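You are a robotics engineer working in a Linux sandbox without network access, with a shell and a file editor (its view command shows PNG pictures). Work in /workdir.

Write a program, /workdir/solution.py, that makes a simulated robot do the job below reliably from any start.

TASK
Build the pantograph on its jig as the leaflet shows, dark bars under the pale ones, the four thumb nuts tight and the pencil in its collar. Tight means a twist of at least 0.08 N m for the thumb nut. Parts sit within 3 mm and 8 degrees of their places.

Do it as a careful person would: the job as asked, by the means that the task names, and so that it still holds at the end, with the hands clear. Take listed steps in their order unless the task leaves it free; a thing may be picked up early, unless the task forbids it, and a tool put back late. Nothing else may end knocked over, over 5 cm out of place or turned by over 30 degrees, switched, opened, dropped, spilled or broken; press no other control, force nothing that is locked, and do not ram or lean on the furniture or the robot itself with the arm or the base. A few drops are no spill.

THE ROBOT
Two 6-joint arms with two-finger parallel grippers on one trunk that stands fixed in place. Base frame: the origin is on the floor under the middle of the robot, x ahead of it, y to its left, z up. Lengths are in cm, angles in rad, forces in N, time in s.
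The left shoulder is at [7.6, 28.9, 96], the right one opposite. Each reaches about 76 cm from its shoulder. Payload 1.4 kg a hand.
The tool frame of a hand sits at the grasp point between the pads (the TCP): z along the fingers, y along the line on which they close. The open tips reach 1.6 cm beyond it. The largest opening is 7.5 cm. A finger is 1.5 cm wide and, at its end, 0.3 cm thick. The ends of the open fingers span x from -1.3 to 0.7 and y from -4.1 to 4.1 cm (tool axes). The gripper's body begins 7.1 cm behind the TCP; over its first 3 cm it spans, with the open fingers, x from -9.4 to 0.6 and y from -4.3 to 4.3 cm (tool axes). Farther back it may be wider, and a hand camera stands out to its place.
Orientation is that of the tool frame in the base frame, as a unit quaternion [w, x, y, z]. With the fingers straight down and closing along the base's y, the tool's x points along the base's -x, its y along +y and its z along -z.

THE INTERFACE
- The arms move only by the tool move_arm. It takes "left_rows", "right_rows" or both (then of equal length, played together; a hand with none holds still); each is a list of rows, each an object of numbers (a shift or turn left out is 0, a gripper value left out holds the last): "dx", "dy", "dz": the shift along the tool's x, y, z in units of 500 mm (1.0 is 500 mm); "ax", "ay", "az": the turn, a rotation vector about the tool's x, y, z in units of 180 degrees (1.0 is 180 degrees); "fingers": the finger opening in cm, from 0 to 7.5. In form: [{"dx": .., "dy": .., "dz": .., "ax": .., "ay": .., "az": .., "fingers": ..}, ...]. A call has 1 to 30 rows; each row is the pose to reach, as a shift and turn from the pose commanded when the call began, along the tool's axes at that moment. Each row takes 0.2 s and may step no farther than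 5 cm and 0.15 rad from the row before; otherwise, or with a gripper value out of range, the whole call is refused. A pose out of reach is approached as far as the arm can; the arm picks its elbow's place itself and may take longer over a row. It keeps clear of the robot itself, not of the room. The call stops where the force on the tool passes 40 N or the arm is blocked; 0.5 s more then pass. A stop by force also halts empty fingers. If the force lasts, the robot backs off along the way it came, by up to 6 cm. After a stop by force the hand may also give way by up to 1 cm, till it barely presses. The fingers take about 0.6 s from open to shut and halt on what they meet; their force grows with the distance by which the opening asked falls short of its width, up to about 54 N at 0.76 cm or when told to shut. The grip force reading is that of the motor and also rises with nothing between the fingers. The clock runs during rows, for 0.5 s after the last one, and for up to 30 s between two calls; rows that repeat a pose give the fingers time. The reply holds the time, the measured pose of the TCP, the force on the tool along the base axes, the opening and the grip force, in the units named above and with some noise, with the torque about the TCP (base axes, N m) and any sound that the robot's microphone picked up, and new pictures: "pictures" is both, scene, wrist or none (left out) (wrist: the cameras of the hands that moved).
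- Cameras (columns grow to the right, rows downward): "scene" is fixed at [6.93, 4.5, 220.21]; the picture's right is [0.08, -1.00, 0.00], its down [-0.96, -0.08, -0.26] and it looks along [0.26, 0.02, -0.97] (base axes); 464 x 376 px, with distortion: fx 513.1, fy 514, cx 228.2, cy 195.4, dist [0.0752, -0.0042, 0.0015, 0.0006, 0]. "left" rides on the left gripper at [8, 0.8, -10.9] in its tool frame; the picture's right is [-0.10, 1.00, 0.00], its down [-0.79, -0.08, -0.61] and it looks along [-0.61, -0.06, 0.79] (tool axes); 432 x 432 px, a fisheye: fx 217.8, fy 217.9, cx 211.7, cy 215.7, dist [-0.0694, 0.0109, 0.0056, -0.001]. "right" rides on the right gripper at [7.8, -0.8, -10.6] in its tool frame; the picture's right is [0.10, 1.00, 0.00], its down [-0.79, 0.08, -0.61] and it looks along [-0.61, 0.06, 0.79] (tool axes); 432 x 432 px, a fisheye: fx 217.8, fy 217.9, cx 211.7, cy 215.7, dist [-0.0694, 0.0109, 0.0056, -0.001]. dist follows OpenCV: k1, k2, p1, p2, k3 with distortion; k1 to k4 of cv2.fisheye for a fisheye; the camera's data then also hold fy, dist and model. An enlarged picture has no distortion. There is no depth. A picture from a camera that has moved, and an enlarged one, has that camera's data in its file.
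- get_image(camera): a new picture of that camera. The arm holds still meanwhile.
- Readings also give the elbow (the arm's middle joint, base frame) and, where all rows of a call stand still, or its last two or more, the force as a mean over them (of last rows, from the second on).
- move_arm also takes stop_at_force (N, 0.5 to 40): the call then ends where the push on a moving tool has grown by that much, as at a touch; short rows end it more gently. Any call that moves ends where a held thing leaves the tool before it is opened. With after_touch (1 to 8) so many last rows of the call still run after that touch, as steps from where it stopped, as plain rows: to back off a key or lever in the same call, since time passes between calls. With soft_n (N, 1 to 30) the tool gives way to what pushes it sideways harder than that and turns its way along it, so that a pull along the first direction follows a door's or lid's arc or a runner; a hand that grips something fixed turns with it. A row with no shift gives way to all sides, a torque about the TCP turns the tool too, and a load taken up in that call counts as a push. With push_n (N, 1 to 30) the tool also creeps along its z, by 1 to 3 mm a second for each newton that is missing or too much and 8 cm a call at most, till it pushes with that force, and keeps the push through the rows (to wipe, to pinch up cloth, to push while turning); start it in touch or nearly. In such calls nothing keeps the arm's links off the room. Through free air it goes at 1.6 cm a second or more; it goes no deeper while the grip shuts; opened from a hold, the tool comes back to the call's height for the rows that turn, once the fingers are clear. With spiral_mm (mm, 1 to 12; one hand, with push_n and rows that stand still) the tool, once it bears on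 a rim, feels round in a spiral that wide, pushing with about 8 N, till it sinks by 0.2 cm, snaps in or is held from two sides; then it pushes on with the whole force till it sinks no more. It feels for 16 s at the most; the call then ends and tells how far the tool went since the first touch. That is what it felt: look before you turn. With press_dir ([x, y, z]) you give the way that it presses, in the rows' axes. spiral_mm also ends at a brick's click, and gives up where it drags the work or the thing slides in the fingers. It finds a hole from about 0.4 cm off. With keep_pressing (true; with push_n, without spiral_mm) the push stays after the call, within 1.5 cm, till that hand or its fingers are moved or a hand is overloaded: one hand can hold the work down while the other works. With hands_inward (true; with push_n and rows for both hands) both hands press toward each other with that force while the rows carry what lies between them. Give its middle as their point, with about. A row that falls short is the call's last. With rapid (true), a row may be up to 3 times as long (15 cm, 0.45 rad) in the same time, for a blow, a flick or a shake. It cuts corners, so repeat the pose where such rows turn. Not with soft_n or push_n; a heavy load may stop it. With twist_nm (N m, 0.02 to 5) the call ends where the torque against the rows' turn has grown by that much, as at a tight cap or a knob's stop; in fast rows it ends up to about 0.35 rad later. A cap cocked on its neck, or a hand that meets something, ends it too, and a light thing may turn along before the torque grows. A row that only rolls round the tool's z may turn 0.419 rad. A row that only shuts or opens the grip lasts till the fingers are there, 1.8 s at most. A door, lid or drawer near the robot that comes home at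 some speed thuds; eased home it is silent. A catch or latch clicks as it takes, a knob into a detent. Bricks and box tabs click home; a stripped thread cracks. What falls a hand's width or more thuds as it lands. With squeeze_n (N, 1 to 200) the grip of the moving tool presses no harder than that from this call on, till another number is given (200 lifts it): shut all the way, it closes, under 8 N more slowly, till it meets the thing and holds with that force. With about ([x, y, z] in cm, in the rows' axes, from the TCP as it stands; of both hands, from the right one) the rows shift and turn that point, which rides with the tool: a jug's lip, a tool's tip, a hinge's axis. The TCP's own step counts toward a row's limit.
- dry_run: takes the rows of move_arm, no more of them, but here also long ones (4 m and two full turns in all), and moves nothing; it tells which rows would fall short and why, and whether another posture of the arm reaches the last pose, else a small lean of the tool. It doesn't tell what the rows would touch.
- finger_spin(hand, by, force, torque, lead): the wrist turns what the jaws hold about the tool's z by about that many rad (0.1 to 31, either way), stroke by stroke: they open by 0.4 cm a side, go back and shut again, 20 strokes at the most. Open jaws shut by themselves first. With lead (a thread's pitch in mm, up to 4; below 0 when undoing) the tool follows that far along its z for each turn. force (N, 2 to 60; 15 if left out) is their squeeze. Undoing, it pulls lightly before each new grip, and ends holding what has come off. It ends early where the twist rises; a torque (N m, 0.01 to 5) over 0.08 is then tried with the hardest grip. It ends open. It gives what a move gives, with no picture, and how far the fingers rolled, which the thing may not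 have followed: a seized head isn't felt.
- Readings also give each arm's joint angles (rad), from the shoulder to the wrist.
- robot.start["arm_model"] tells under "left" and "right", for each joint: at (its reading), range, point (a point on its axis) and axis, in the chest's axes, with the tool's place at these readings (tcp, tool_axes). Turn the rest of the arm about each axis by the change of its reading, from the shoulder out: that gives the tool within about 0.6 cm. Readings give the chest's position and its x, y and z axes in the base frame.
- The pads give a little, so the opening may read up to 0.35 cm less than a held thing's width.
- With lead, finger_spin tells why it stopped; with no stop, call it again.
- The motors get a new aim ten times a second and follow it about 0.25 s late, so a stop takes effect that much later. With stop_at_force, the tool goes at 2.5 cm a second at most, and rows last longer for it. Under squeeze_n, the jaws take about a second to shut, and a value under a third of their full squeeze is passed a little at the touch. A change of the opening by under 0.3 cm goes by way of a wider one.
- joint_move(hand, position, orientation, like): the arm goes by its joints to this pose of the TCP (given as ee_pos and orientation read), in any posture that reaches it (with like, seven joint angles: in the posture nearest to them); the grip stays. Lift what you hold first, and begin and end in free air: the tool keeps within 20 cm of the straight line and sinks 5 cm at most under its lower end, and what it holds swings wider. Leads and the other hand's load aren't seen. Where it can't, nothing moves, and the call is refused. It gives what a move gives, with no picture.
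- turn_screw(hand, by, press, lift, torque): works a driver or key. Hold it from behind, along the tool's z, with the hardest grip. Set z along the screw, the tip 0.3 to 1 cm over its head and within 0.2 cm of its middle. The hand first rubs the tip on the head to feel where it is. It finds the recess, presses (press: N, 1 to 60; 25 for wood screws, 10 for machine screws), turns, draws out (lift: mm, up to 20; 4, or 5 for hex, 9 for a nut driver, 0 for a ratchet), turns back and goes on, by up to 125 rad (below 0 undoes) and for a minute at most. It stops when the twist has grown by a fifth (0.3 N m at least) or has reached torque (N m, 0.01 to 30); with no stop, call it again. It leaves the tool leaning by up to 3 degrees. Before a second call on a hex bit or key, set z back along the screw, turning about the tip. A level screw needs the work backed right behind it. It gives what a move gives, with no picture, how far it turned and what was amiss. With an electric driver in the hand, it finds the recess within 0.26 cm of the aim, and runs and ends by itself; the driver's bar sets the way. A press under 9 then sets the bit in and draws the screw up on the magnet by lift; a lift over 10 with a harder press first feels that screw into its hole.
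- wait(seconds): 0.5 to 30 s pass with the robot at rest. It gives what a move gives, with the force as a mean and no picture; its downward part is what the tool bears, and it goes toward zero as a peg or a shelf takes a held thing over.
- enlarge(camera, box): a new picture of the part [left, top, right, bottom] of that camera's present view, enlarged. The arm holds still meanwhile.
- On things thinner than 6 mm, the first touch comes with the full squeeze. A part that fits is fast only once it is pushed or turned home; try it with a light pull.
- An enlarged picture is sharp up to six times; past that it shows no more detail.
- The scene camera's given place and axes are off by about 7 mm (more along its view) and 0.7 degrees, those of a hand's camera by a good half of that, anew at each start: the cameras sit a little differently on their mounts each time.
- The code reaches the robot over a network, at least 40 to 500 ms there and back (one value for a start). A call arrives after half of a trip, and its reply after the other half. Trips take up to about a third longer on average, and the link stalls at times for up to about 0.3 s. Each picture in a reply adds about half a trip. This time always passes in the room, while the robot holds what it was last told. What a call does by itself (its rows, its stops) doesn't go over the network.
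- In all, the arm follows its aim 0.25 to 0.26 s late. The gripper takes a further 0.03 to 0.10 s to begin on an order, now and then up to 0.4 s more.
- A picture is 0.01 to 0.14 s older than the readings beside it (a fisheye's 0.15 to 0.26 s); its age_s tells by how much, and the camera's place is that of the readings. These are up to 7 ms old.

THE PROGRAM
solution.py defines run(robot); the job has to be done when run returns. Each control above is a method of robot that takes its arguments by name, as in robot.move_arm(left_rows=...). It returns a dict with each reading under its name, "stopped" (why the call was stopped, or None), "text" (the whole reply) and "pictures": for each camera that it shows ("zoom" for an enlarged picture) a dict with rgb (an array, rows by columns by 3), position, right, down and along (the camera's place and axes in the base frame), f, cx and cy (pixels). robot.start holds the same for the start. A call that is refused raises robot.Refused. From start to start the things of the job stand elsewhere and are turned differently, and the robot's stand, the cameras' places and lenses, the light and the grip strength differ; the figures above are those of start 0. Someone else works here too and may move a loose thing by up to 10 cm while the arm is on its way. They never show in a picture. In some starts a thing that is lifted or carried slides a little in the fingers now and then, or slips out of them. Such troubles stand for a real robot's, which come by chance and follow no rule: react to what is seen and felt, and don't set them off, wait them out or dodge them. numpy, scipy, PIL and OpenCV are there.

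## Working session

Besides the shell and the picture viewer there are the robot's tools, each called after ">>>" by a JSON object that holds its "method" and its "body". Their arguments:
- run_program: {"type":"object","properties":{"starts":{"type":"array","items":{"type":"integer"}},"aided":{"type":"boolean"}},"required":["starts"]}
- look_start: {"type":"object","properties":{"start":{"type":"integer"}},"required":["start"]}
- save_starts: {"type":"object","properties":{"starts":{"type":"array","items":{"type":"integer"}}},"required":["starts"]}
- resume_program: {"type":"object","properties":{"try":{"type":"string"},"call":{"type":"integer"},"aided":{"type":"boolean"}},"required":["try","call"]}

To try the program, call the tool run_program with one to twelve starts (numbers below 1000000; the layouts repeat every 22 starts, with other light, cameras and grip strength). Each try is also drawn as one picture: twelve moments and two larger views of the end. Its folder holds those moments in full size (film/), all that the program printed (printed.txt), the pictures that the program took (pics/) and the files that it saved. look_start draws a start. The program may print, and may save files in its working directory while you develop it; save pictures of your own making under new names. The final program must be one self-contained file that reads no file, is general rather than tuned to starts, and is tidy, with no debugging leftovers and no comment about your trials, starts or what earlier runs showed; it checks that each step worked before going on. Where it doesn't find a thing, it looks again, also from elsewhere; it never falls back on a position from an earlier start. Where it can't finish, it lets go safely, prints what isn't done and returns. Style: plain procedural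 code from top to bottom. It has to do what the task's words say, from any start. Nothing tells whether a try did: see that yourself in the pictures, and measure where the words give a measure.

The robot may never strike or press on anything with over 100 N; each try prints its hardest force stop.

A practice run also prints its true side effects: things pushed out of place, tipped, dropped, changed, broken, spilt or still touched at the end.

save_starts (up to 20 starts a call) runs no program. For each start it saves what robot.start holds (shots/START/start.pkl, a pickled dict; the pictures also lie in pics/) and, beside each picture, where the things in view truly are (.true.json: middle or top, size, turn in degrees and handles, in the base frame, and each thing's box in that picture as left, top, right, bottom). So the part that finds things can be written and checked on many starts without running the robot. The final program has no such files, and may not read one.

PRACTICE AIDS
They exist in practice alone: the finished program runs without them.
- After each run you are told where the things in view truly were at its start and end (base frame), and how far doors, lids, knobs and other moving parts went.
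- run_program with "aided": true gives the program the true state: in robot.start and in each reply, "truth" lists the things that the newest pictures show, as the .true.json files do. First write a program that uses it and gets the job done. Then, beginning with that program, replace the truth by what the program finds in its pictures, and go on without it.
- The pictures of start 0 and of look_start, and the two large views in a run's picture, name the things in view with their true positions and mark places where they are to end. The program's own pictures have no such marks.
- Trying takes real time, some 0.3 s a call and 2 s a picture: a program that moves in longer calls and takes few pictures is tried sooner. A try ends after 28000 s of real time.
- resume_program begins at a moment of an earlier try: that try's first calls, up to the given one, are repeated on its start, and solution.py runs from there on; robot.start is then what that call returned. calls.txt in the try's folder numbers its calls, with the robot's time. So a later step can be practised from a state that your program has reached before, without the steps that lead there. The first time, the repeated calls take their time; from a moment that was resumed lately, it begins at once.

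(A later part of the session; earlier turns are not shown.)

```bash
cd /workdir; awk '/PLAN \(.nut., \(.left/{f=1} /PLAN \(.nut., \(.right/{f=0} f' runs/029_start257/say.txt | grep -v -E 'obs . jig|ident' | cut -c1-190 | head -110
```

```text
[659 1048s] PLAN ('nut', ('left',)) ('nut 1', 'right', 3) 3.2 tilt 22.0 [0.    0.362 2.04 ] [38.  2. 74.  0.  0.  0.]
[663 1090s]   obs r nut 1   met [0.72 0.76 0.75] d [-0.07  0.08  0.1 ] [ 0.1  0.1 -1.3] chi 0.9 at [ 55.83 -18.61  74.  ]
[665 1093s]   obs r nut 1   met [0.78 0.78 0.78] d [ 0.02 -0.   -0.01] [ 0.   0.1 -0.7] chi 0.5 at [ 55.82 -18.61  74.  ]
[667 1096s]   obs r nut 1   met [0.8  0.8  0.83] d [ 0.04  0.01 -0.04] [ 0.   0.  -0.8] chi 0.8 at [ 55.81 -18.61  74.  ]
[670 1101s]   home right 3 nudges 0.8 from [-0.23 -0.02 -0.53] to [-0.    0.02 -0.09] [-0.1  0.5 -0. ]
[673 1104s]   obs r nut 1   met [0.8 0.8 0.8] d [-0.01 -0.02  0.  ] [-0.  0.  0.] chi 0.3 at [ 55.91 -18.63  76.71]
[676 1108s]   obs r nut 1   met [0.81 0.81 0.81] d [-0.    0.02  0.02] [-0.   0.1  0. ] chi 0.2 at [37.08  1.47 77.56]
[682 1117s]   obs r nut 1   met [0.78 0.78 0.78] d [-0.03  0.04  0.12] [ 0.1 -0.  -0.1] chi 0.9 at [38.04  2.07 74.  ]
[682 1117s] PLAN ('nut', ('left',)) ('nut 1', 'left', 2) 0.7 tilt 16.0 [ 0.288 -0.     2.04 ] None
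[686 1154s]   obs l nut 1   met [0.7  0.7  0.71] d [ 0.13 -0.07  0.13] [0.  0.2 0. ] chi 1.5 at [38.05  2.12 74.  ]
[689 1157s]   obs l nut 1   met [0.75 0.74 0.74] d [ 0.08 -0.03  0.13] [ 0.  -0.   0.1] chi 1.1 at [38.05  2.12 74.  ]
[691 1160s]   obs l nut 1   met [0.78 0.78 0.78] d [0.11 0.11 0.07] [-0.2 -0.2 -0.1] chi 3.3 at [38.04  2.12 74.  ]
[693 1164s]   home left 2 nudges 0.8 from [-0.18 -0.13 -0.22] to [-0.05  0.09 -0.1 ] [1.  0.6 0.6]
[696 1167s]   obs l nut 1   met [0.74 0.74 0.74] d [ 0.03 -0.01  0.1 ] [ 0.1 -0.   0. ] chi 1.0 at [38.19  2.17 76.98]
[699 1171s]   obs l nut 1   met [0.77 0.77 0.77] d [ 0.07 -0.    0.07] [0.1 0.2 0. ] chi 0.7 at [55.74 15.37 83.43]
[700 1171s]   obs l post 3 UNSEEN  met [0.27] d [0.07 0.   0.12] [-0.3 -0.8  0.8] chi 1.2 at [56.38 14.76 75.19]
[708 1184s]   home left 5 nudges 0.6 from [ 0.23  0.05 -0.02] to [-0.1   0.05 -0.26] [-0.1 -0.3  1. ]
[709 1184s]   home left 0 nudges 0.7 from [-0.07  0.04 -0.25] to [-0.07  0.04 -0.25] [-0.1 -0.3  1.1]
[711 1188s] lowered (0, 0) [-0.267  0.022 -0.593  0.005  0.022 -0.019] lag [ 0.1  0.5 -0.1 -0.4  0.2 -0.3] F [-5.3, 1.3, -1.1] w 2.06
[712 1190s] stage 0 [ 0.12 -0.52] lag [ 0.2 -0.8 -0.1 -0.3 -0.2 -0. ] F [0.2, -0.1, -0.3] w 2.06
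[713 1190s] sunk 0 [ 0.08 -0.55] lag [ 0.2 -0.8 -0.1 -0.3 -0.2 -0. ] F [0.2, -0.1, -0.3] w 2.06 ([56.2, 14.8], [78.8, 80.2], 80.0, 0)
[717 1194s]   obs l nut 1  STRAY1 met [0.14 0.81 0.82] d [ 0.17 -0.04 -0.46] [ 0.3 -0.   0. ] chi 2.6 at [56.33 14.74 78.84]
[717 1194s] confirm nut 1 [ 0.08 -0.55] ([56.2, 14.8], [78.8, 80.2], 80.0, 0)
[717 1194s] strokes left [ 22.     55.137 -88.863]
[720 1201s]   obs l nut 1   met [0.87 0.86 0.89] d [0.   0.15 0.11] [-0.2 -0.  -0. ] chi 1.7 at [56.38 14.72 78.78]
[723 1204s]   obs l nut 1   met [0.84 0.84 0.85] d [0.05 0.1  0.1 ] [-0.2 -0.   0. ] chi 1.0 at [56.38 14.73 78.79]
[723 1204s]   home left 0 nudges 0.4 from [-0.09  0.04 -0.08] to [-0.09  0.04 -0.08] [ 0.2  0.6 -0.1]
[725 1213s] turned 2.51 -0.01 [ 0.51 -0.54  0.23] lag [ 0.4 -0.2  1.1  0.2  0.   0.5] F [1.6, -0.9, 1.0] w 1.94 [0.0, 0.01, 0.02] 33.0 ([56.7, 14.2], [78.8, 80.3], -65.0, 2)
[730 1222s]   obs l nut 1 UNSEEN  met [0.1  0.11 0.13] d [-0.    0.02  0.01] [-0.1  0.  -0. ] chi 0.5 at [56.38 14.72 78.79]
[733 1229s]   obs l nut 1 UNSEEN  met [0.19 0.24 0.27] d [-0.03  0.   -0.06] [-0.1  0.  -0. ] chi 0.5 at [56.39 14.73 78.79]
[736 1232s]   obs l nut 1  STRAY2 met [0.16 0.18 0.66] d [-0.11  0.34  0.51] [4.8 5.5 0. ] chi 2.3 at [56.29 14.46 79.42]
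[736 1232s] confirm nut 1 [0.26 0.03] ([56.8, 14.1], [78.8, 80.2], -66.0, 0)
[736 1232s] TROUBLE nut 1 isn't far enough down its thread
[740 1236s]   obs l nut 0   met [0.79 0.79 0.8 ] d [0.05 0.17 0.14] [-0.   0.1  0. ] chi 0.8 at [64.41  6.88 79.2 ]
[740 1236s] confirm nut 0 [ 0.02 -0.19] ([64.2, 7.0], [79.2, 80.6], 16.0, 0)
[741 1236s]   obs l nut 1  STRAY2 met [0.22 0.27 0.68] d [-0.15  0.41  0.23] [-3.2 -0.7  0.1] chi 2.4 at [56.38 14.06 79.61]
[741 1236s] confirm nut 1 [0.64 0.22] ([56.8, 14.1], [78.8, 80.2], -66.0, 0)
[744 1239s]   obs l nut 1   met [0.73 0.71 0.83] d [-0.26 -0.15 -0.39] [-0.4  1.2 -0. ] chi 2.7 at [56.72 14.08 79.2 ]
[744 1239s] confirm nut 1 [ 0.69 -0.2 ] ([56.8, 14.1], [78.8, 80.2], -66.0, 0)
[747 1243s]   obs l nut 1   met [0.7  0.72 0.76] d [ 0.11 -0.16 -0.01] [-0.2  0.1  0.2] chi 2.9 at [56.88 14.09 78.98]
[747 1243s] confirm nut 1 [ 0.78 -0.41] ([56.8, 14.1], [78.8, 80.2], -66.0, 0)
[750 1246s]   obs l nut 1   met [0.67 0.69 0.7 ] d [0.15 0.18 0.23] [0.2 0.1 0. ] chi 2.6 at [56.92 14.06 78.92]
[750 1246s] confirm nut 1 [ 0.83 -0.47] ([56.8, 14.1], [78.8, 80.2], -66.0, 0)
[750 1246s] TROUBLE nut 1 isn't in its seat
[754 1249s]   obs l short pale bar  STRAY1 met [0.71 0.78 0.79] d [-0.02 -0.14 -0.06] [-2.7 -0.1 -1.1] chi 3.4 at [52.48 10.81 78.28]
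[754 1249s] confirm short pale bar [0.16 0.12] ([52.3, 10.9], [78.2, 78.8], 43.0, 0)
[755 1249s]   obs l nut 0   met [0.79 0.79 0.79] d [0.13 0.31 0.31] [0.1 0.2 0. ] chi 1.4 at [64.41  6.89 79.2 ]
[755 1249s] confirm nut 0 [ 0.03 -0.2 ] ([64.2, 7.0], [79.2, 80.6], 16.0, 0)
[755 1249s] PLAN ('nut', ('left',)) ('nut 1', 'left', 3) 1.6 tilt 28.0 [ 0.313 -0.181  2.04 ] None
[758 1275s]   obs l nut 1   met [0.75 0.73 0.71] d [ 0.05 -0.1   0.04] [ 0.6 -0.3 -0.1] chi 1.9 at [56.96 14.07 78.85]
[761 1278s]   obs l nut 1   met [0.67 0.67 0.67] d [ 0.07 -0.09  0.1 ] [-0.2 -0.5  0.1] chi 1.2 at [56.95 14.08 78.86]
[763 1280s]   obs l nut 1   met [0.7  0.7  0.72] d [ 0.07 -0.04  0.01] [ 0.3 -0.7  0.2] chi 1.2 at [56.94 14.08 78.86]
[766 1285s]   home left 3 nudges 0.5 from [-0.06  0.15 -0.39] to [ 0.08 -0.05  0.07] [-0.3  0.9 -0.5]
[769 1289s]   obs l nut 1   met [0.54 0.57 0.56] d [-0.1   0.06 -0.01] [-0.6 -0.1 -0.1] chi 1.1 at [56.83 14.06 81.67]
[772 1292s]   obs l nut 1  STRAY1 met [0.72 0.81 0.83] d [-0.    0.01 -0.01] [-1.5 -4.5  0.1] chi 2.0 at [55.67 15.41 82.66]
[773 1292s]   obs l post 3 UNSEEN  met [0.2] d [0.09 0.02 0.09] [-1.   0.2  0.8] chi 1.4 at [56.4  14.74 75.19]
[778 1300s]   home left 2 nudges 0.7 from [ 0.06 -0.   -0.62] to [-0.12  0.08 -0.38] [0.1 0.2 0.1]
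[779 1300s]   home left 0 nudges 0.4 from [-0.12  0.06 -0.35] to [-0.12  0.06 -0.35] [0.1 0.2 0.1]
[780 1303s] lowered (0, 0) [-0.093 -0.045 -0.335  0.002  0.009 -0.002] lag [ 0.1  0.2  0.1 -0.5 -0.2  0.2] F [0.0, -0.6, -0.2] w 1.94
[781 1305s] stage 0 [ 0.06 -0.24] lag [ 0.1  0.2  0.4 -0.7 -0.2 -0.2] F [-0.8, 0.8, 0.0] w 1.94
[782 1305s] sunk 0 [ 0.1  -0.25] lag [ 0.1  0.2  0.4 -0.7 -0.2 -0.2] F [-0.8, 0.8, 0.0] w 1.94 ([56.3, 14.8], [79.1, 80.5], -37.0, 1)
[786 1309s]   obs l nut 1  STRAY1 met [0.15 0.88 0.89] d [ 0.01 -0.11 -0.49] [ 0.2 -0.4  0. ] chi 2.4 at [56.39 14.77 78.89]
[786 1309s] confirm nut 1 [ 0.09 -0.5 ] ([56.3, 14.8], [78.8, 80.2], -37.0, 0)
[786 1309s] strokes left [ 22.     55.186 -88.814]
[789 1316s]   obs l nut 1   met [0.89 0.88 0.89] d [0.03 0.17 0.09] [-0.4 -0.  -0.1] chi 2.6 at [56.5  14.73 78.8 ]
[792 1319s]   obs l nut 1   met [0.87 0.88 0.89] d [0.09 0.1  0.12] [-0.   0.1  0. ] chi 1.5 at [56.51 14.73 78.8 ]
[792 1319s]   home left 0 nudges 0.7 from [-0.12 -0.02 -0.15] to [-0.12 -0.02 -0.15] [ 0.2  0.1 -0.2]
[794 1328s] turned 2.51 0.0 [-0.   -0.14  0.05] lag [ 0.3  0.4 -0.3  0.2  0.4  0.5] F [-4.0, 1.1, 0.0] w 2.09 [0.03, -0.01, 0.04] 33.6 ([56.3, 14.6], [79.2, 80.6], 179.0, 0)
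[799 1336s]   obs l nut 1  STRAY1 met [0.17 0.81 0.83] d [0.15 0.28 0.12] [-1.2  0.   0. ] chi 4.0 at [56.58 14.61 78.66]
[799 1336s] confirm nut 1 [ 0.19 -0.73] ([56.3, 14.6], [78.8, 80.2], 179.0, 0)
```

```bash
cd /workdir; ls; wc -l src/*; grep -n -i -E "post 3|confirm|sunk|long dark|mount|trouble" runs/029_start257/say.txt | head -120
```

```text
calls.py
dev_tail.py
e1.py
e10.py
e2.py
e3.py
e4.py
e5.py
e6.py
e7.py
e8.py
e9.py
ed.py
exp_head.py
fin.py
geo.py
lib.py
meas.py
mk.sh
mo.py
mont.py
ov.py
p1.py
pics
rp.py
runs
shots
smoke.py
solution.py
src
start0
sy.sh
t1.py
t10.py
t11.py
t12.py
t13.py
t13b.py
t13c.py
t14.py
t15.py
t16.py
t17.py
t18.py
t19.py
t2.py
t20.py
t21.py
t22.py
t23.py
t24.py
t25.py
t26.py
t27.py
t28.py
t29.py
t3.py
t30.py
t31.py
t32.py
t33.py
t34.py
t35.py
t36.py
t37.py
t38.py
t39.py
t4.py
t40.py
t41.py
t42.py
t43.py
t44.py
t45.py
t46.py
t47.py
t48.py
t49.py
t5.py
t50.py
t51.py
t52.py
t53.py
t54.py
t55.py
t56.py
t57.py
t58.py
t6.py
t60.py
t61.py
t62.py
t63.py
t64.py
t65.py
t7.py
t8.py
t9.py
tmp
   44 src/00_head.py
  133 src/10_geometry.py
  167 src/20_shapes.py
  133 src/30_fit.py
  225 src/40_belief.py
  171 src/45_move.py
  129 src/50_look.py
  253 src/55_find.py
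  243 src/60_plan.py
  396 src/70_work.py
  100 src/90_run.py
 1994 total
22:[33 60s] ident l post 3 | post False [34.5  9.  75.1] [0.28 0.27 0.16] ([40.2, 10.8], [74.0, 78.5], 36.0, 0)
23:[34 60s]   obs l post 3   met [0.74] d [-0.16  0.09  0.1 ] [ 0.3 -0.4  4.9] chi 1.4 at [40.52 10.8  74.  ]
24:[34 60s] ident l post 3 | post True [40.5 11.  75.1] [0.74 0.73 0.4 ] [40.5 10.8 74. ] [125.   0.] ([40.2, 10.8], [74.0, 78.5], 36.0, 0)
37:[46 99s]   obs l long dark bar   met [0.57] d [-0.5  -0.06  0.54] [-0.6  0.4  1.4] chi 1.0 at [54.06 39.31 75.54]
38:[46 99s] ident l long dark bar | long dark bar True [54.5 39.5 75.6] [0.57 0.57 0.56] [54.1 39.3 75.5] [10.  1.] ([53.6, 39.2], [75.4, 76.0], 11.0, 0)
39:[48 99s] ends long dark bar 2 [0.66 0.29 0.29]
67:[90 166s] sunk 0 [0.1  0.67] lag [ 0.2  2.4 -0.  -1.1  0.4 -0.4] F [-4.7, 1.9, 4.9] w 1.49 ([64.3, 6.9], [75.8, 80.4], 0.0, 1)
79:[110 192s] sunk 0 [0.03 0.03] lag [ 0.1  0.5  0.3 -0.9 -0.2 -0.4] F [-3.5, 1.8, 3.7] w 1.49 ([64.2, 7.0], [75.2, 79.8], 0.0, 1)
82:[114 197s] confirm post 0 [0.04 0.  ] ([64.2, 7.0], [75.2, 79.7], 0.0, 0)
83:[114 197s] PLAN ('post', ('left',)) ('post 3', 'left', 2) 0.8 tilt 16.0 [ 0.288 -0.     2.94 ] None
85:[117 206s]   obs l post 3   met [0.77 0.77 0.79] d [ 0.08 -0.09  0.22] [0.3 0.2 0.1] chi 1.9 at [40.55 10.29 74.  ]
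86:[120 209s]   obs l post 3   met [0.74 0.74 0.75] d [ 0.07 -0.04  0.25] [ 0.1  0.2 -0. ] chi 1.4 at [40.58 10.26 74.01]
87:[122 212s]   obs l post 3   met [0.79 0.79 0.79] d [ 0.1  -0.08  0.13] [ 0.1  0.1 -0.1] chi 2.3 at [40.62 10.27 74.01]
89:[125 215s]   obs l post 3   met [0.43 0.44 0.44] d [-0.    0.01  0.05] [ 0.2  0.2 -0.3] chi 0.7 at [40.59 10.16 76.85]
91:[129 220s]   obs l post 3   met [0.45 0.45 0.47] d [0.02 0.01 0.02] [ 0.3 -0.4 -0.1] chi 0.7 at [56.04 14.58 79.38]
99:[141 236s] sunk 0 [0.04 0.02] lag [-0.3  0.3  1.  -1.3 -0.5 -0.1] F [3.3, -0.4, 5.4] w 1.49 ([56.2, 14.8], [75.2, 79.7], 91.0, 0)
101:[145 241s]   obs l post 3   met [0.66 0.65 0.65] d [0.08 0.02 0.08] [ 0.5 -0.3  1.9] chi 1.9 at [56.66 14.13 75.2 ]
102:[145 241s] confirm post 3 [ 0.02 -0.  ] ([56.2, 14.8], [75.2, 79.7], 91.0, 0)
121:[180 294s] sunk 0 [0.06 0.06] lag [ 0.1  0.5  0.7 -1.5 -0.2 -0.1] F [0.8, 1.3, 4.2] w 1.46 ([56.2, -0.7], [75.2, 79.8], 90.0, 1)
124:[184 298s] confirm post 2 [0.05 0.  ] ([56.2, -0.7], [75.2, 79.7], 90.0, 0)
141:[212 338s] sunk 0 [0.06 0.07] lag [ 0.1  2.   0.2 -0.7 -0.1  0. ] F [-5.0, -3.4, 4.2] w 1.49 ([48.2, 7.0], [75.2, 79.8], -90.0, 0)
144:[216 342s] confirm post 1 [0.05 0.  ] ([48.2, 7.0], [75.2, 79.7], -90.0, 0)
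145:[216 342s] PLAN ('long dark bar', ('anchor', 'left', 'apex')) ('long dark bar', 'left', 21) 0.7 tilt 8.0 [-2.993  0.     1.721] None
147:[220 355s]   obs l long dark bar   met [0.76 0.76 0.76] d [-0.04  0.04  0.  ] [ 0.2 -0.2  0.1] chi 0.9 at [54.08 39.07 75.51]
148:[222 355s] ends long dark bar 2 [0.9  0.4  0.37]
149:[225 358s]   obs l long dark bar   met [0.74 0.74 0.74] d [-0.    0.07 -0.  ] [ 0.3 -0.2  0.1] chi 2.8 at [54.08 39.07 75.51]
150:[228 361s]   obs l long dark bar   met [0.76 0.76 0.76] d [-0.01 -0.01  0.01] [ 0.1 -0.1 -0. ] chi 0.7 at [54.07 39.07 75.51]
152:[232 365s]   obs l long dark bar   met [0.81 0.81 0.81] d [ 0.01 -0.    0.02] [ 0.3  0.  -0.3] chi 0.6 at [53.88 39.35 78.09]
154:[235 370s]   obs l long dark bar   met [0.79 0.79 0.79] d [-0.  0.  0.] [ 0.1 -0.   0. ] chi 0.6 at [55.78 13.91 83.08]
155:[236 370s]   obs l post 3   met [0.65] d [ 0.06 -0.12  0.15] [-0.1  0.2  0.1] chi 1.5 at [56.57 14.56 75.2 ]
158:[241 374s]   obs l long dark bar   met [0.76 0.76 0.76] d [-0.  0. -0.] [0.1 0.  0.1] chi 1.0 at [56.41 14.63 80.03]
167:[259 402s] sunk 1.0 [0.33 1.08] lag [-0.1  0.8 -0.3 -0.8  0.1 -0.2] F [-2.4, -0.4, 1.3] w 1.87 ([55.9, 14.9], [78.1, 79.6], -44.0, 2)
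170:[263 408s]   obs l long dark bar  STRAY1 met [0.54 0.73 0.73] d [-0.02  0.02 -0.1 ] [0.1 2.4 0.4] chi 1.5 at [56.64 14.53 78.01]
171:[263 408s] sunk 0 [0.1  0.83] lag [-0.1  2.   0.6 -1.2  0.2  0.3] F [-3.5, 2.2, 2.8] w 1.87 ([56.3, 14.8], [77.6, 79.1], -44.0, 2)
173:[266 413s]   obs l long dark bar   met [0.78 0.78 0.77] d [-0.  0. -0.] [ 0.1 -0.   0. ] chi 0.3 at [55.69 14.71 83.08]
174:[267 413s]   obs l post 3   met [0.47] d [-0.   -0.01 -0.02] [0.2 0.1 0. ] chi 0.6 at [56.56 14.58 75.2 ]
177:[272 418s]   obs l long dark bar   met [0.77 0.77 0.77] d [-0. -0. -0.] [0.1 0.  0. ] chi 0.2 at [56.47 14.85 80.51]
186:[291 447s] sunk 1.0 [0.34 1.08] lag [-0.2  0.5  0.5 -1.5 -0.2 -0. ] F [1.7, -0.6, 3.0] w 1.87 ([55.9, 14.9], [78.0, 79.6], -44.0, 2)
189:[295 454s]   obs l long dark bar  STRAY1 met [0.55 0.75 0.75] d [-0.02  0.01 -0.11] [0.  2.5 0.1] chi 0.9 at [56.34 14.57 78.32]
190:[295 454s] sunk 0 [0.25 1.29] lag [ 0.   2.2  1.4 -2.7  0.1  0.3] F [-1.4, 0.0, 4.6] w 1.87 ([56.0, 14.9], [77.8, 79.6], -44.0, 3)
192:[298 459s]   obs l long dark bar   met [0.77 0.77 0.77] d [ 0. -0.  0.] [-0.  -0.1  0. ] chi 0.2 at [55.52 14.67 82.82]
193:[299 459s]   obs l post 3   met [0.55] d [ 0.01 -0.05  0.03] [ 0.3 -0.1 -0.4] chi 0.9 at [56.53 14.56 75.19]
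196:[304 463s]   obs l long dark bar   met [0.75 0.75 0.75] d [ 0.  0. -0.] [0. 0. 0.] chi 0.2 at [56.48 14.61 80.12]
202:[314 483s] sunk 1.0 [0.94 2.01] lag [-0.1  2.   1.  -0.1 -0.4  0.1] F [2.7, -0.7, 6.2] w 1.87 ([57.0, 14.5], [78.9, 80.4], -45.0, 2)
204:[317 487s]   obs l long dark bar   met [0.77 0.77 0.77] d [-0.   -0.    0.03] [-0.  -0.4 -0.1] chi 1.0 at [55.76 14.79 83.01]
205:[318 487s]   obs l post 3 UNSEEN  met [0.16] d [ 0.02 -0.05  0.06] [ 0.8 -0.8 -0. ] chi 1.5 at [56.54 14.57 75.19]
208:[323 491s]   obs l long dark bar   met [0.76 0.76 0.76] d [-0.  0.  0.] [-0.  0. -0.] chi 0.4 at [56.6  14.68 80.38]
216:[336 516s] sunk 1.0 [0.92 1.92] lag [-0.1  1.8  1.3 -0.2 -0.1  0.2] F [-0.9, -0.2, 5.0] w 1.87 ([57.1, 14.8], [78.9, 80.4], -44.0, 2)
218:[339 519s]   obs l long dark bar   met [0.77 0.77 0.77] d [ 0.   -0.    0.03] [-0.  -0.5 -0. ] chi 0.9 at [55.86 14.92 83.09]
219:[340 519s]   obs l post 3 UNSEEN  met [0.] d [ 0.   -0.04  0.04] [ 0.1 -0.1 -0. ] chi 0.6 at [56.54 14.56 75.19]
222:[345 524s]   obs l long dark bar   met [0.77 0.78 0.78] d [-0.    0.    0.01] [-0.  -0.1 -0. ] chi 0.5 at [56.18 14.6  79.89]
231:[365 554s] sunk 1.0 [0.16 0.43] lag [-0.1 -0.   0.1 -0.3 -0.2 -0. ] F [2.2, -1.6, -0.4] w 1.87 ([56.1, 14.7], [78.0, 78.6], -44.0, 1)
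234:[368 556s]   obs l long dark bar   met [0.75 0.75 0.76] d [-0.01 -0.    0.01] [-0.  0. -0.] chi 0.3 at [56.55 14.5  77.78]
235:[368 556s] sunk 0 [0.09 0.18] lag [ 0.   0.6  0.5 -1.2 -0.1  0.3] F [1.0, -0.3, 2.3] w 1.87 ([56.2, 14.7], [77.7, 78.4], -44.0, 0)
237:[372 560s]   obs l long dark bar   met [0.69 0.7  0.58] d [ 0.08 -0.07  0.14] [ 0.4 -0.3 -0.2] chi 3.8 at [56.57 14.4  77.65]
238:[372 560s] confirm long dark bar [0.16 0.1 ] ([56.2, 14.7], [77.6, 78.5], -44.0, 4)
261:[418 618s] sunk 1.0 [0.12 0.79] lag [ 0.2 -0.7 -0.2 -0.4  0.2  0.3] F [3.5, -2.3, -0.8] w 1.87 ([52.1, 3.2], [78.4, 79.0], -44.0, 0)
265:[421 621s] sunk 0 [0.05 0.01] lag [ 0.2  0.2  0.8 -1.   0.2  0.3] F [0.3, -0.2, 0.8] w 1.87 ([52.2, 3.1], [77.6, 78.2], -44.0, 0)
268:[425 625s] confirm short dark bar [0.03 0.  ] ([52.2, 3.1], [77.6, 78.2], -44.0, 0)
279:[445 646s]   obs l post 3 UNSEEN  met [0.] d [-0. -0.  0.] [-0.  0.  0.] chi 0.0 at [56.56 14.57 75.19]
290:[464 673s] sunk 1.0 [0.06 0.75] lag [ 0.1 -0.8  0.1 -0.5 -0.3 -0.3] F [0.4, 0.2, -0.8] w 1.87 ([52.2, 10.9], [78.9, 79.6], 45.0, 1)
294:[467 675s] sunk 0 [0.1  0.14] lag [ 0.   0.5  0.8 -1.2 -0.2  0.2] F [2.9, -0.1, 2.0] w 1.87 ([52.3, 11.0], [78.2, 79.0], 45.0, 1)
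297:[471 679s] confirm short pale bar [0.11 0.06] ([52.2, 11.0], [78.2, 79.0], 44.0, 1)
332:[545 784s] sunk 1.0 [0.18 0.63] lag [ 0.3 -0.4 -0.8  0.1  0.4  0.3] F [4.1, 3.1, 0.4] w 1.87 ([56.1, -0.8], [78.9, 81.0], -136.0, 0)
336:[548 786s] sunk 0 [0.18 0.07] lag [ 0.3  1.1 -0.8 -0.2  0.4  0.1] F [-2.5, -2.1, -0.3] w 1.87 ([56.1, -0.9], [78.2, 80.3], -137.0, 0)
339:[552 791s] confirm long pale bar [0.12 0.01] ([56.1, -0.8], [78.2, 80.2], -136.0, 0)
360:[593 882s] sunk 0 [0.09 0.1 ] lag [-0.4  0.5  0.7 -1.7 -0.4 -0.2] F [-4.5, 1.3, 1.8] w 2.06 ([64.3, 7.0], [79.4, 80.8], 155.0, 0)
363:[597 886s] confirm nut 0 [0.02 0.2 ] ([64.2, 7.0], [79.4, 80.8], 155.0, 0)
397:[659 1048s] confirm nut 0 [ 0.02 -0.19] ([64.2, 7.0], [79.2, 80.6], 16.0, 0)
418:[700 1171s]   obs l post 3 UNSEEN  met [0.27] d [0.07 0.   0.12] [-0.3 -0.8  0.8] chi 1.2 at [56.38 14.76 75.19]
426:[713 1190s] sunk 0 [ 0.08 -0.55] lag [ 0.2 -0.8 -0.1 -0.3 -0.2 -0. ] F [0.2, -0.1, -0.3] w 2.06 ([56.2, 14.8], [78.8, 80.2], 80.0, 0)
429:[717 1194s] confirm nut 1 [ 0.08 -0.55] ([56.2, 14.8], [78.8, 80.2], 80.0, 0)
443:[736 1232s] confirm nut 1 [0.26 0.03] ([56.8, 14.1], [78.8, 80.2], -66.0, 0)
444:[736 1232s] TROUBLE nut 1 isn't far enough down its thread
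447:[740 1236s] confirm nut 0 [ 0.02 -0.19] ([64.2, 7.0], [79.2, 80.6], 16.0, 0)
449:[741 1236s] confirm nut 1 [0.64 0.22] ([56.8, 14.1], [78.8, 80.2], -66.0, 0)
452:[744 1239s] confirm nut 1 [ 0.69 -0.2 ] ([56.8, 14.1], [78.8, 80.2], -66.0, 0)
455:[747 1243s] confirm nut 1 [ 0.78 -0.41] ([56.8, 14.1], [78.8, 80.2], -66.0, 0)
458:[750 1246s] confirm nut 1 [ 0.83 -0.47] ([56.8, 14.1], [78.8, 80.2], -66.0, 0)
459:[750 1246s] TROUBLE nut 1 isn't in its seat
462:[754 1249s] confirm short pale bar [0.16 0.12] ([52.3, 10.9], [78.2, 78.8], 43.0, 0)
464:[755 1249s] confirm nut 0 [ 0.03 -0.2 ] ([64.2, 7.0], [79.2, 80.6], 16.0, 0)
474:[773 1292s]   obs l post 3 UNSEEN  met [0.2] d [0.09 0.02 0.09] [-1.   0.2  0.8] chi 1.4 at [56.4  14.74 75.19]
482:[782 1305s] sunk 0 [ 0.1  -0.25] lag [ 0.1  0.2  0.4 -0.7 -0.2 -0.2] F [-0.8, 0.8, 0.0] w 1.94 ([56.3, 14.8], [79.1, 80.5], -37.0, 1)
485:[786 1309s] confirm nut 1 [ 0.09 -0.5 ] ([56.3, 14.8], [78.8, 80.2], -37.0, 0)
495:[799 1336s] confirm nut 1 [ 0.19 -0.73] ([56.3, 14.6], [78.8, 80.2], 179.0, 0)
513:[825 1403s] sunk 0 [0.02 0.02] lag [ 0.1  0.7  0.  -0.7  0.2 -0.3] F [-2.2, -1.1, 3.8] w 1.92 ([56.2, -0.8], [79.4, 80.8], 98.0, 0)
516:[829 1407s] confirm nut 3 [0.03 0.02] ([56.2, -0.7], [79.4, 80.8], 98.0, 0)
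546:[895 1565s] confirm nut 3 [ 0.02 -0.19] ([56.2, -0.8], [79.2, 80.6], -22.0, 0)
575:[944 1661s] sunk 0 [0.07 0.08] lag [ 0.1 -0.2  0.1 -0.9  0.3 -0.6] F [1.4, -0.9, 2.4] w 2.04 ([48.1, 7.0], [79.4, 80.9], 96.0, 1)
578:[948 1665s] confirm nut 2 [0.02 0.02] ([48.2, 7.0], [79.4, 80.8], 96.0, 0)
609:[1023 1839s] STOPPED move_arm stopped in row 12 (left hand): the torque grew by the amount asked; the commanded pose is now the measured one
620:[1039 1862s] confirm nut 2 [ 0.04 -0.51] ([48.2, 7.0], [78.8, 80.2], 97.0, 0)
647:[1092 1990s] STOPPED move_arm stopped in row 10 (left hand): the torque grew by the amount asked; the commanded pose is now the measured one
687:[1162 2139s] confirm nut 0 [ 0.06 -0.55] ([64.2, 7.0], [78.8, 80.2], 156.0, 0)
704:[1190 2212s] TROUBLE nut 1 isn't between the fingers
707:[1196 2222s] confirm nut 0 [ 0.05 -0.56] ([64.2, 7.0], [78.8, 80.2], 156.0, 0)
709:[1197 2222s] confirm nut 1 [ 0.21 -0.63] ([56.5, 14.7], [77.8, 80.6], 51.0, 90)
711:[1198 2222s] confirm nut 3 [ 0.04 -0.22] ([56.2, -0.7], [79.2, 80.6], -20.0, 0)
713:[1199 2222s] confirm nut 2 [ 0.03 -0.54] ([48.2, 7.0], [78.8, 80.2], 97.0, 0)
717:[1202 2230s] TROUBLE nut 1 isn't to be seen on its post
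720:[1208 2240s] confirm nut 0 [ 0.04 -0.56] ([64.2, 7.0], [78.8, 80.2], 156.0, 0)
722:[1209 2240s] confirm nut 1 [ 0.2  -0.63] ([56.5, 14.7], [77.8, 80.6], 51.0, 90)
724:[1210 2240s] confirm nut 3 [ 0.04 -0.22] ([56.2, -0.7], [79.2, 80.6], -20.0, 0)
726:[1211 2240s] confirm nut 2 [ 0.03 -0.54] ([48.2, 7.0], [78.8, 80.2], 97.0, 0)
730:[1214 2249s] TROUBLE nut 1 isn't to be seen on its post
733:[1220 2259s] confirm nut 0 [ 0.03 -0.56] ([64.2, 7.0], [78.8, 80.2], 156.0, 0)
735:[1221 2259s] confirm nut 1 [ 0.2  -0.63] ([56.5, 14.7], [77.8, 80.6], 51.0, 90)
737:[1222 2259s] confirm nut 3 [ 0.04 -0.22] ([56.2, -0.7], [79.2, 80.6], -20.0, 0)
739:[1223 2259s] confirm nut 2 [ 0.03 -0.54] ([48.2, 7.0], [78.8, 80.2], 97.0, 0)
743:[1226 2267s] TROUBLE nut 1 isn't to be seen on its post
746:[1232 2277s] confirm nut 0 [ 0.03 -0.56] ([64.2, 7.0], [78.8, 80.2], 156.0, 0)
748:[1233 2277s] confirm nut 1 [ 0.2  -0.63] ([56.5, 14.7], [77.8, 80.6], 51.0, 90)
750:[1234 2277s] confirm nut 3 [ 0.04 -0.23] ([56.2, -0.7], [79.2, 80.6], -20.0, 0)
752:[1235 2277s] confirm nut 2 [ 0.03 -0.55] ([48.2, 7.0], [78.8, 80.2], 97.0, 0)
756:[1238 2285s] TROUBLE nut 1 isn't to be seen on its post
759:[1244 2295s] confirm nut 0 [ 0.03 -0.55] ([64.2, 7.0], [78.8, 80.2], 156.0, 0)
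761:[1245 2295s] confirm nut 1 [ 0.2  -0.63] ([56.5, 14.7], [77.8, 80.6], 51.0, 90)
763:[1246 2295s] confirm nut 3 [ 0.04 -0.22] ([56.2, -0.7], [79.2, 80.6], -20.0, 0)
765:[1247 2295s] confirm nut 2 [ 0.03 -0.55] ([48.2, 7.0], [78.8, 80.2], 97.0, 0)
```

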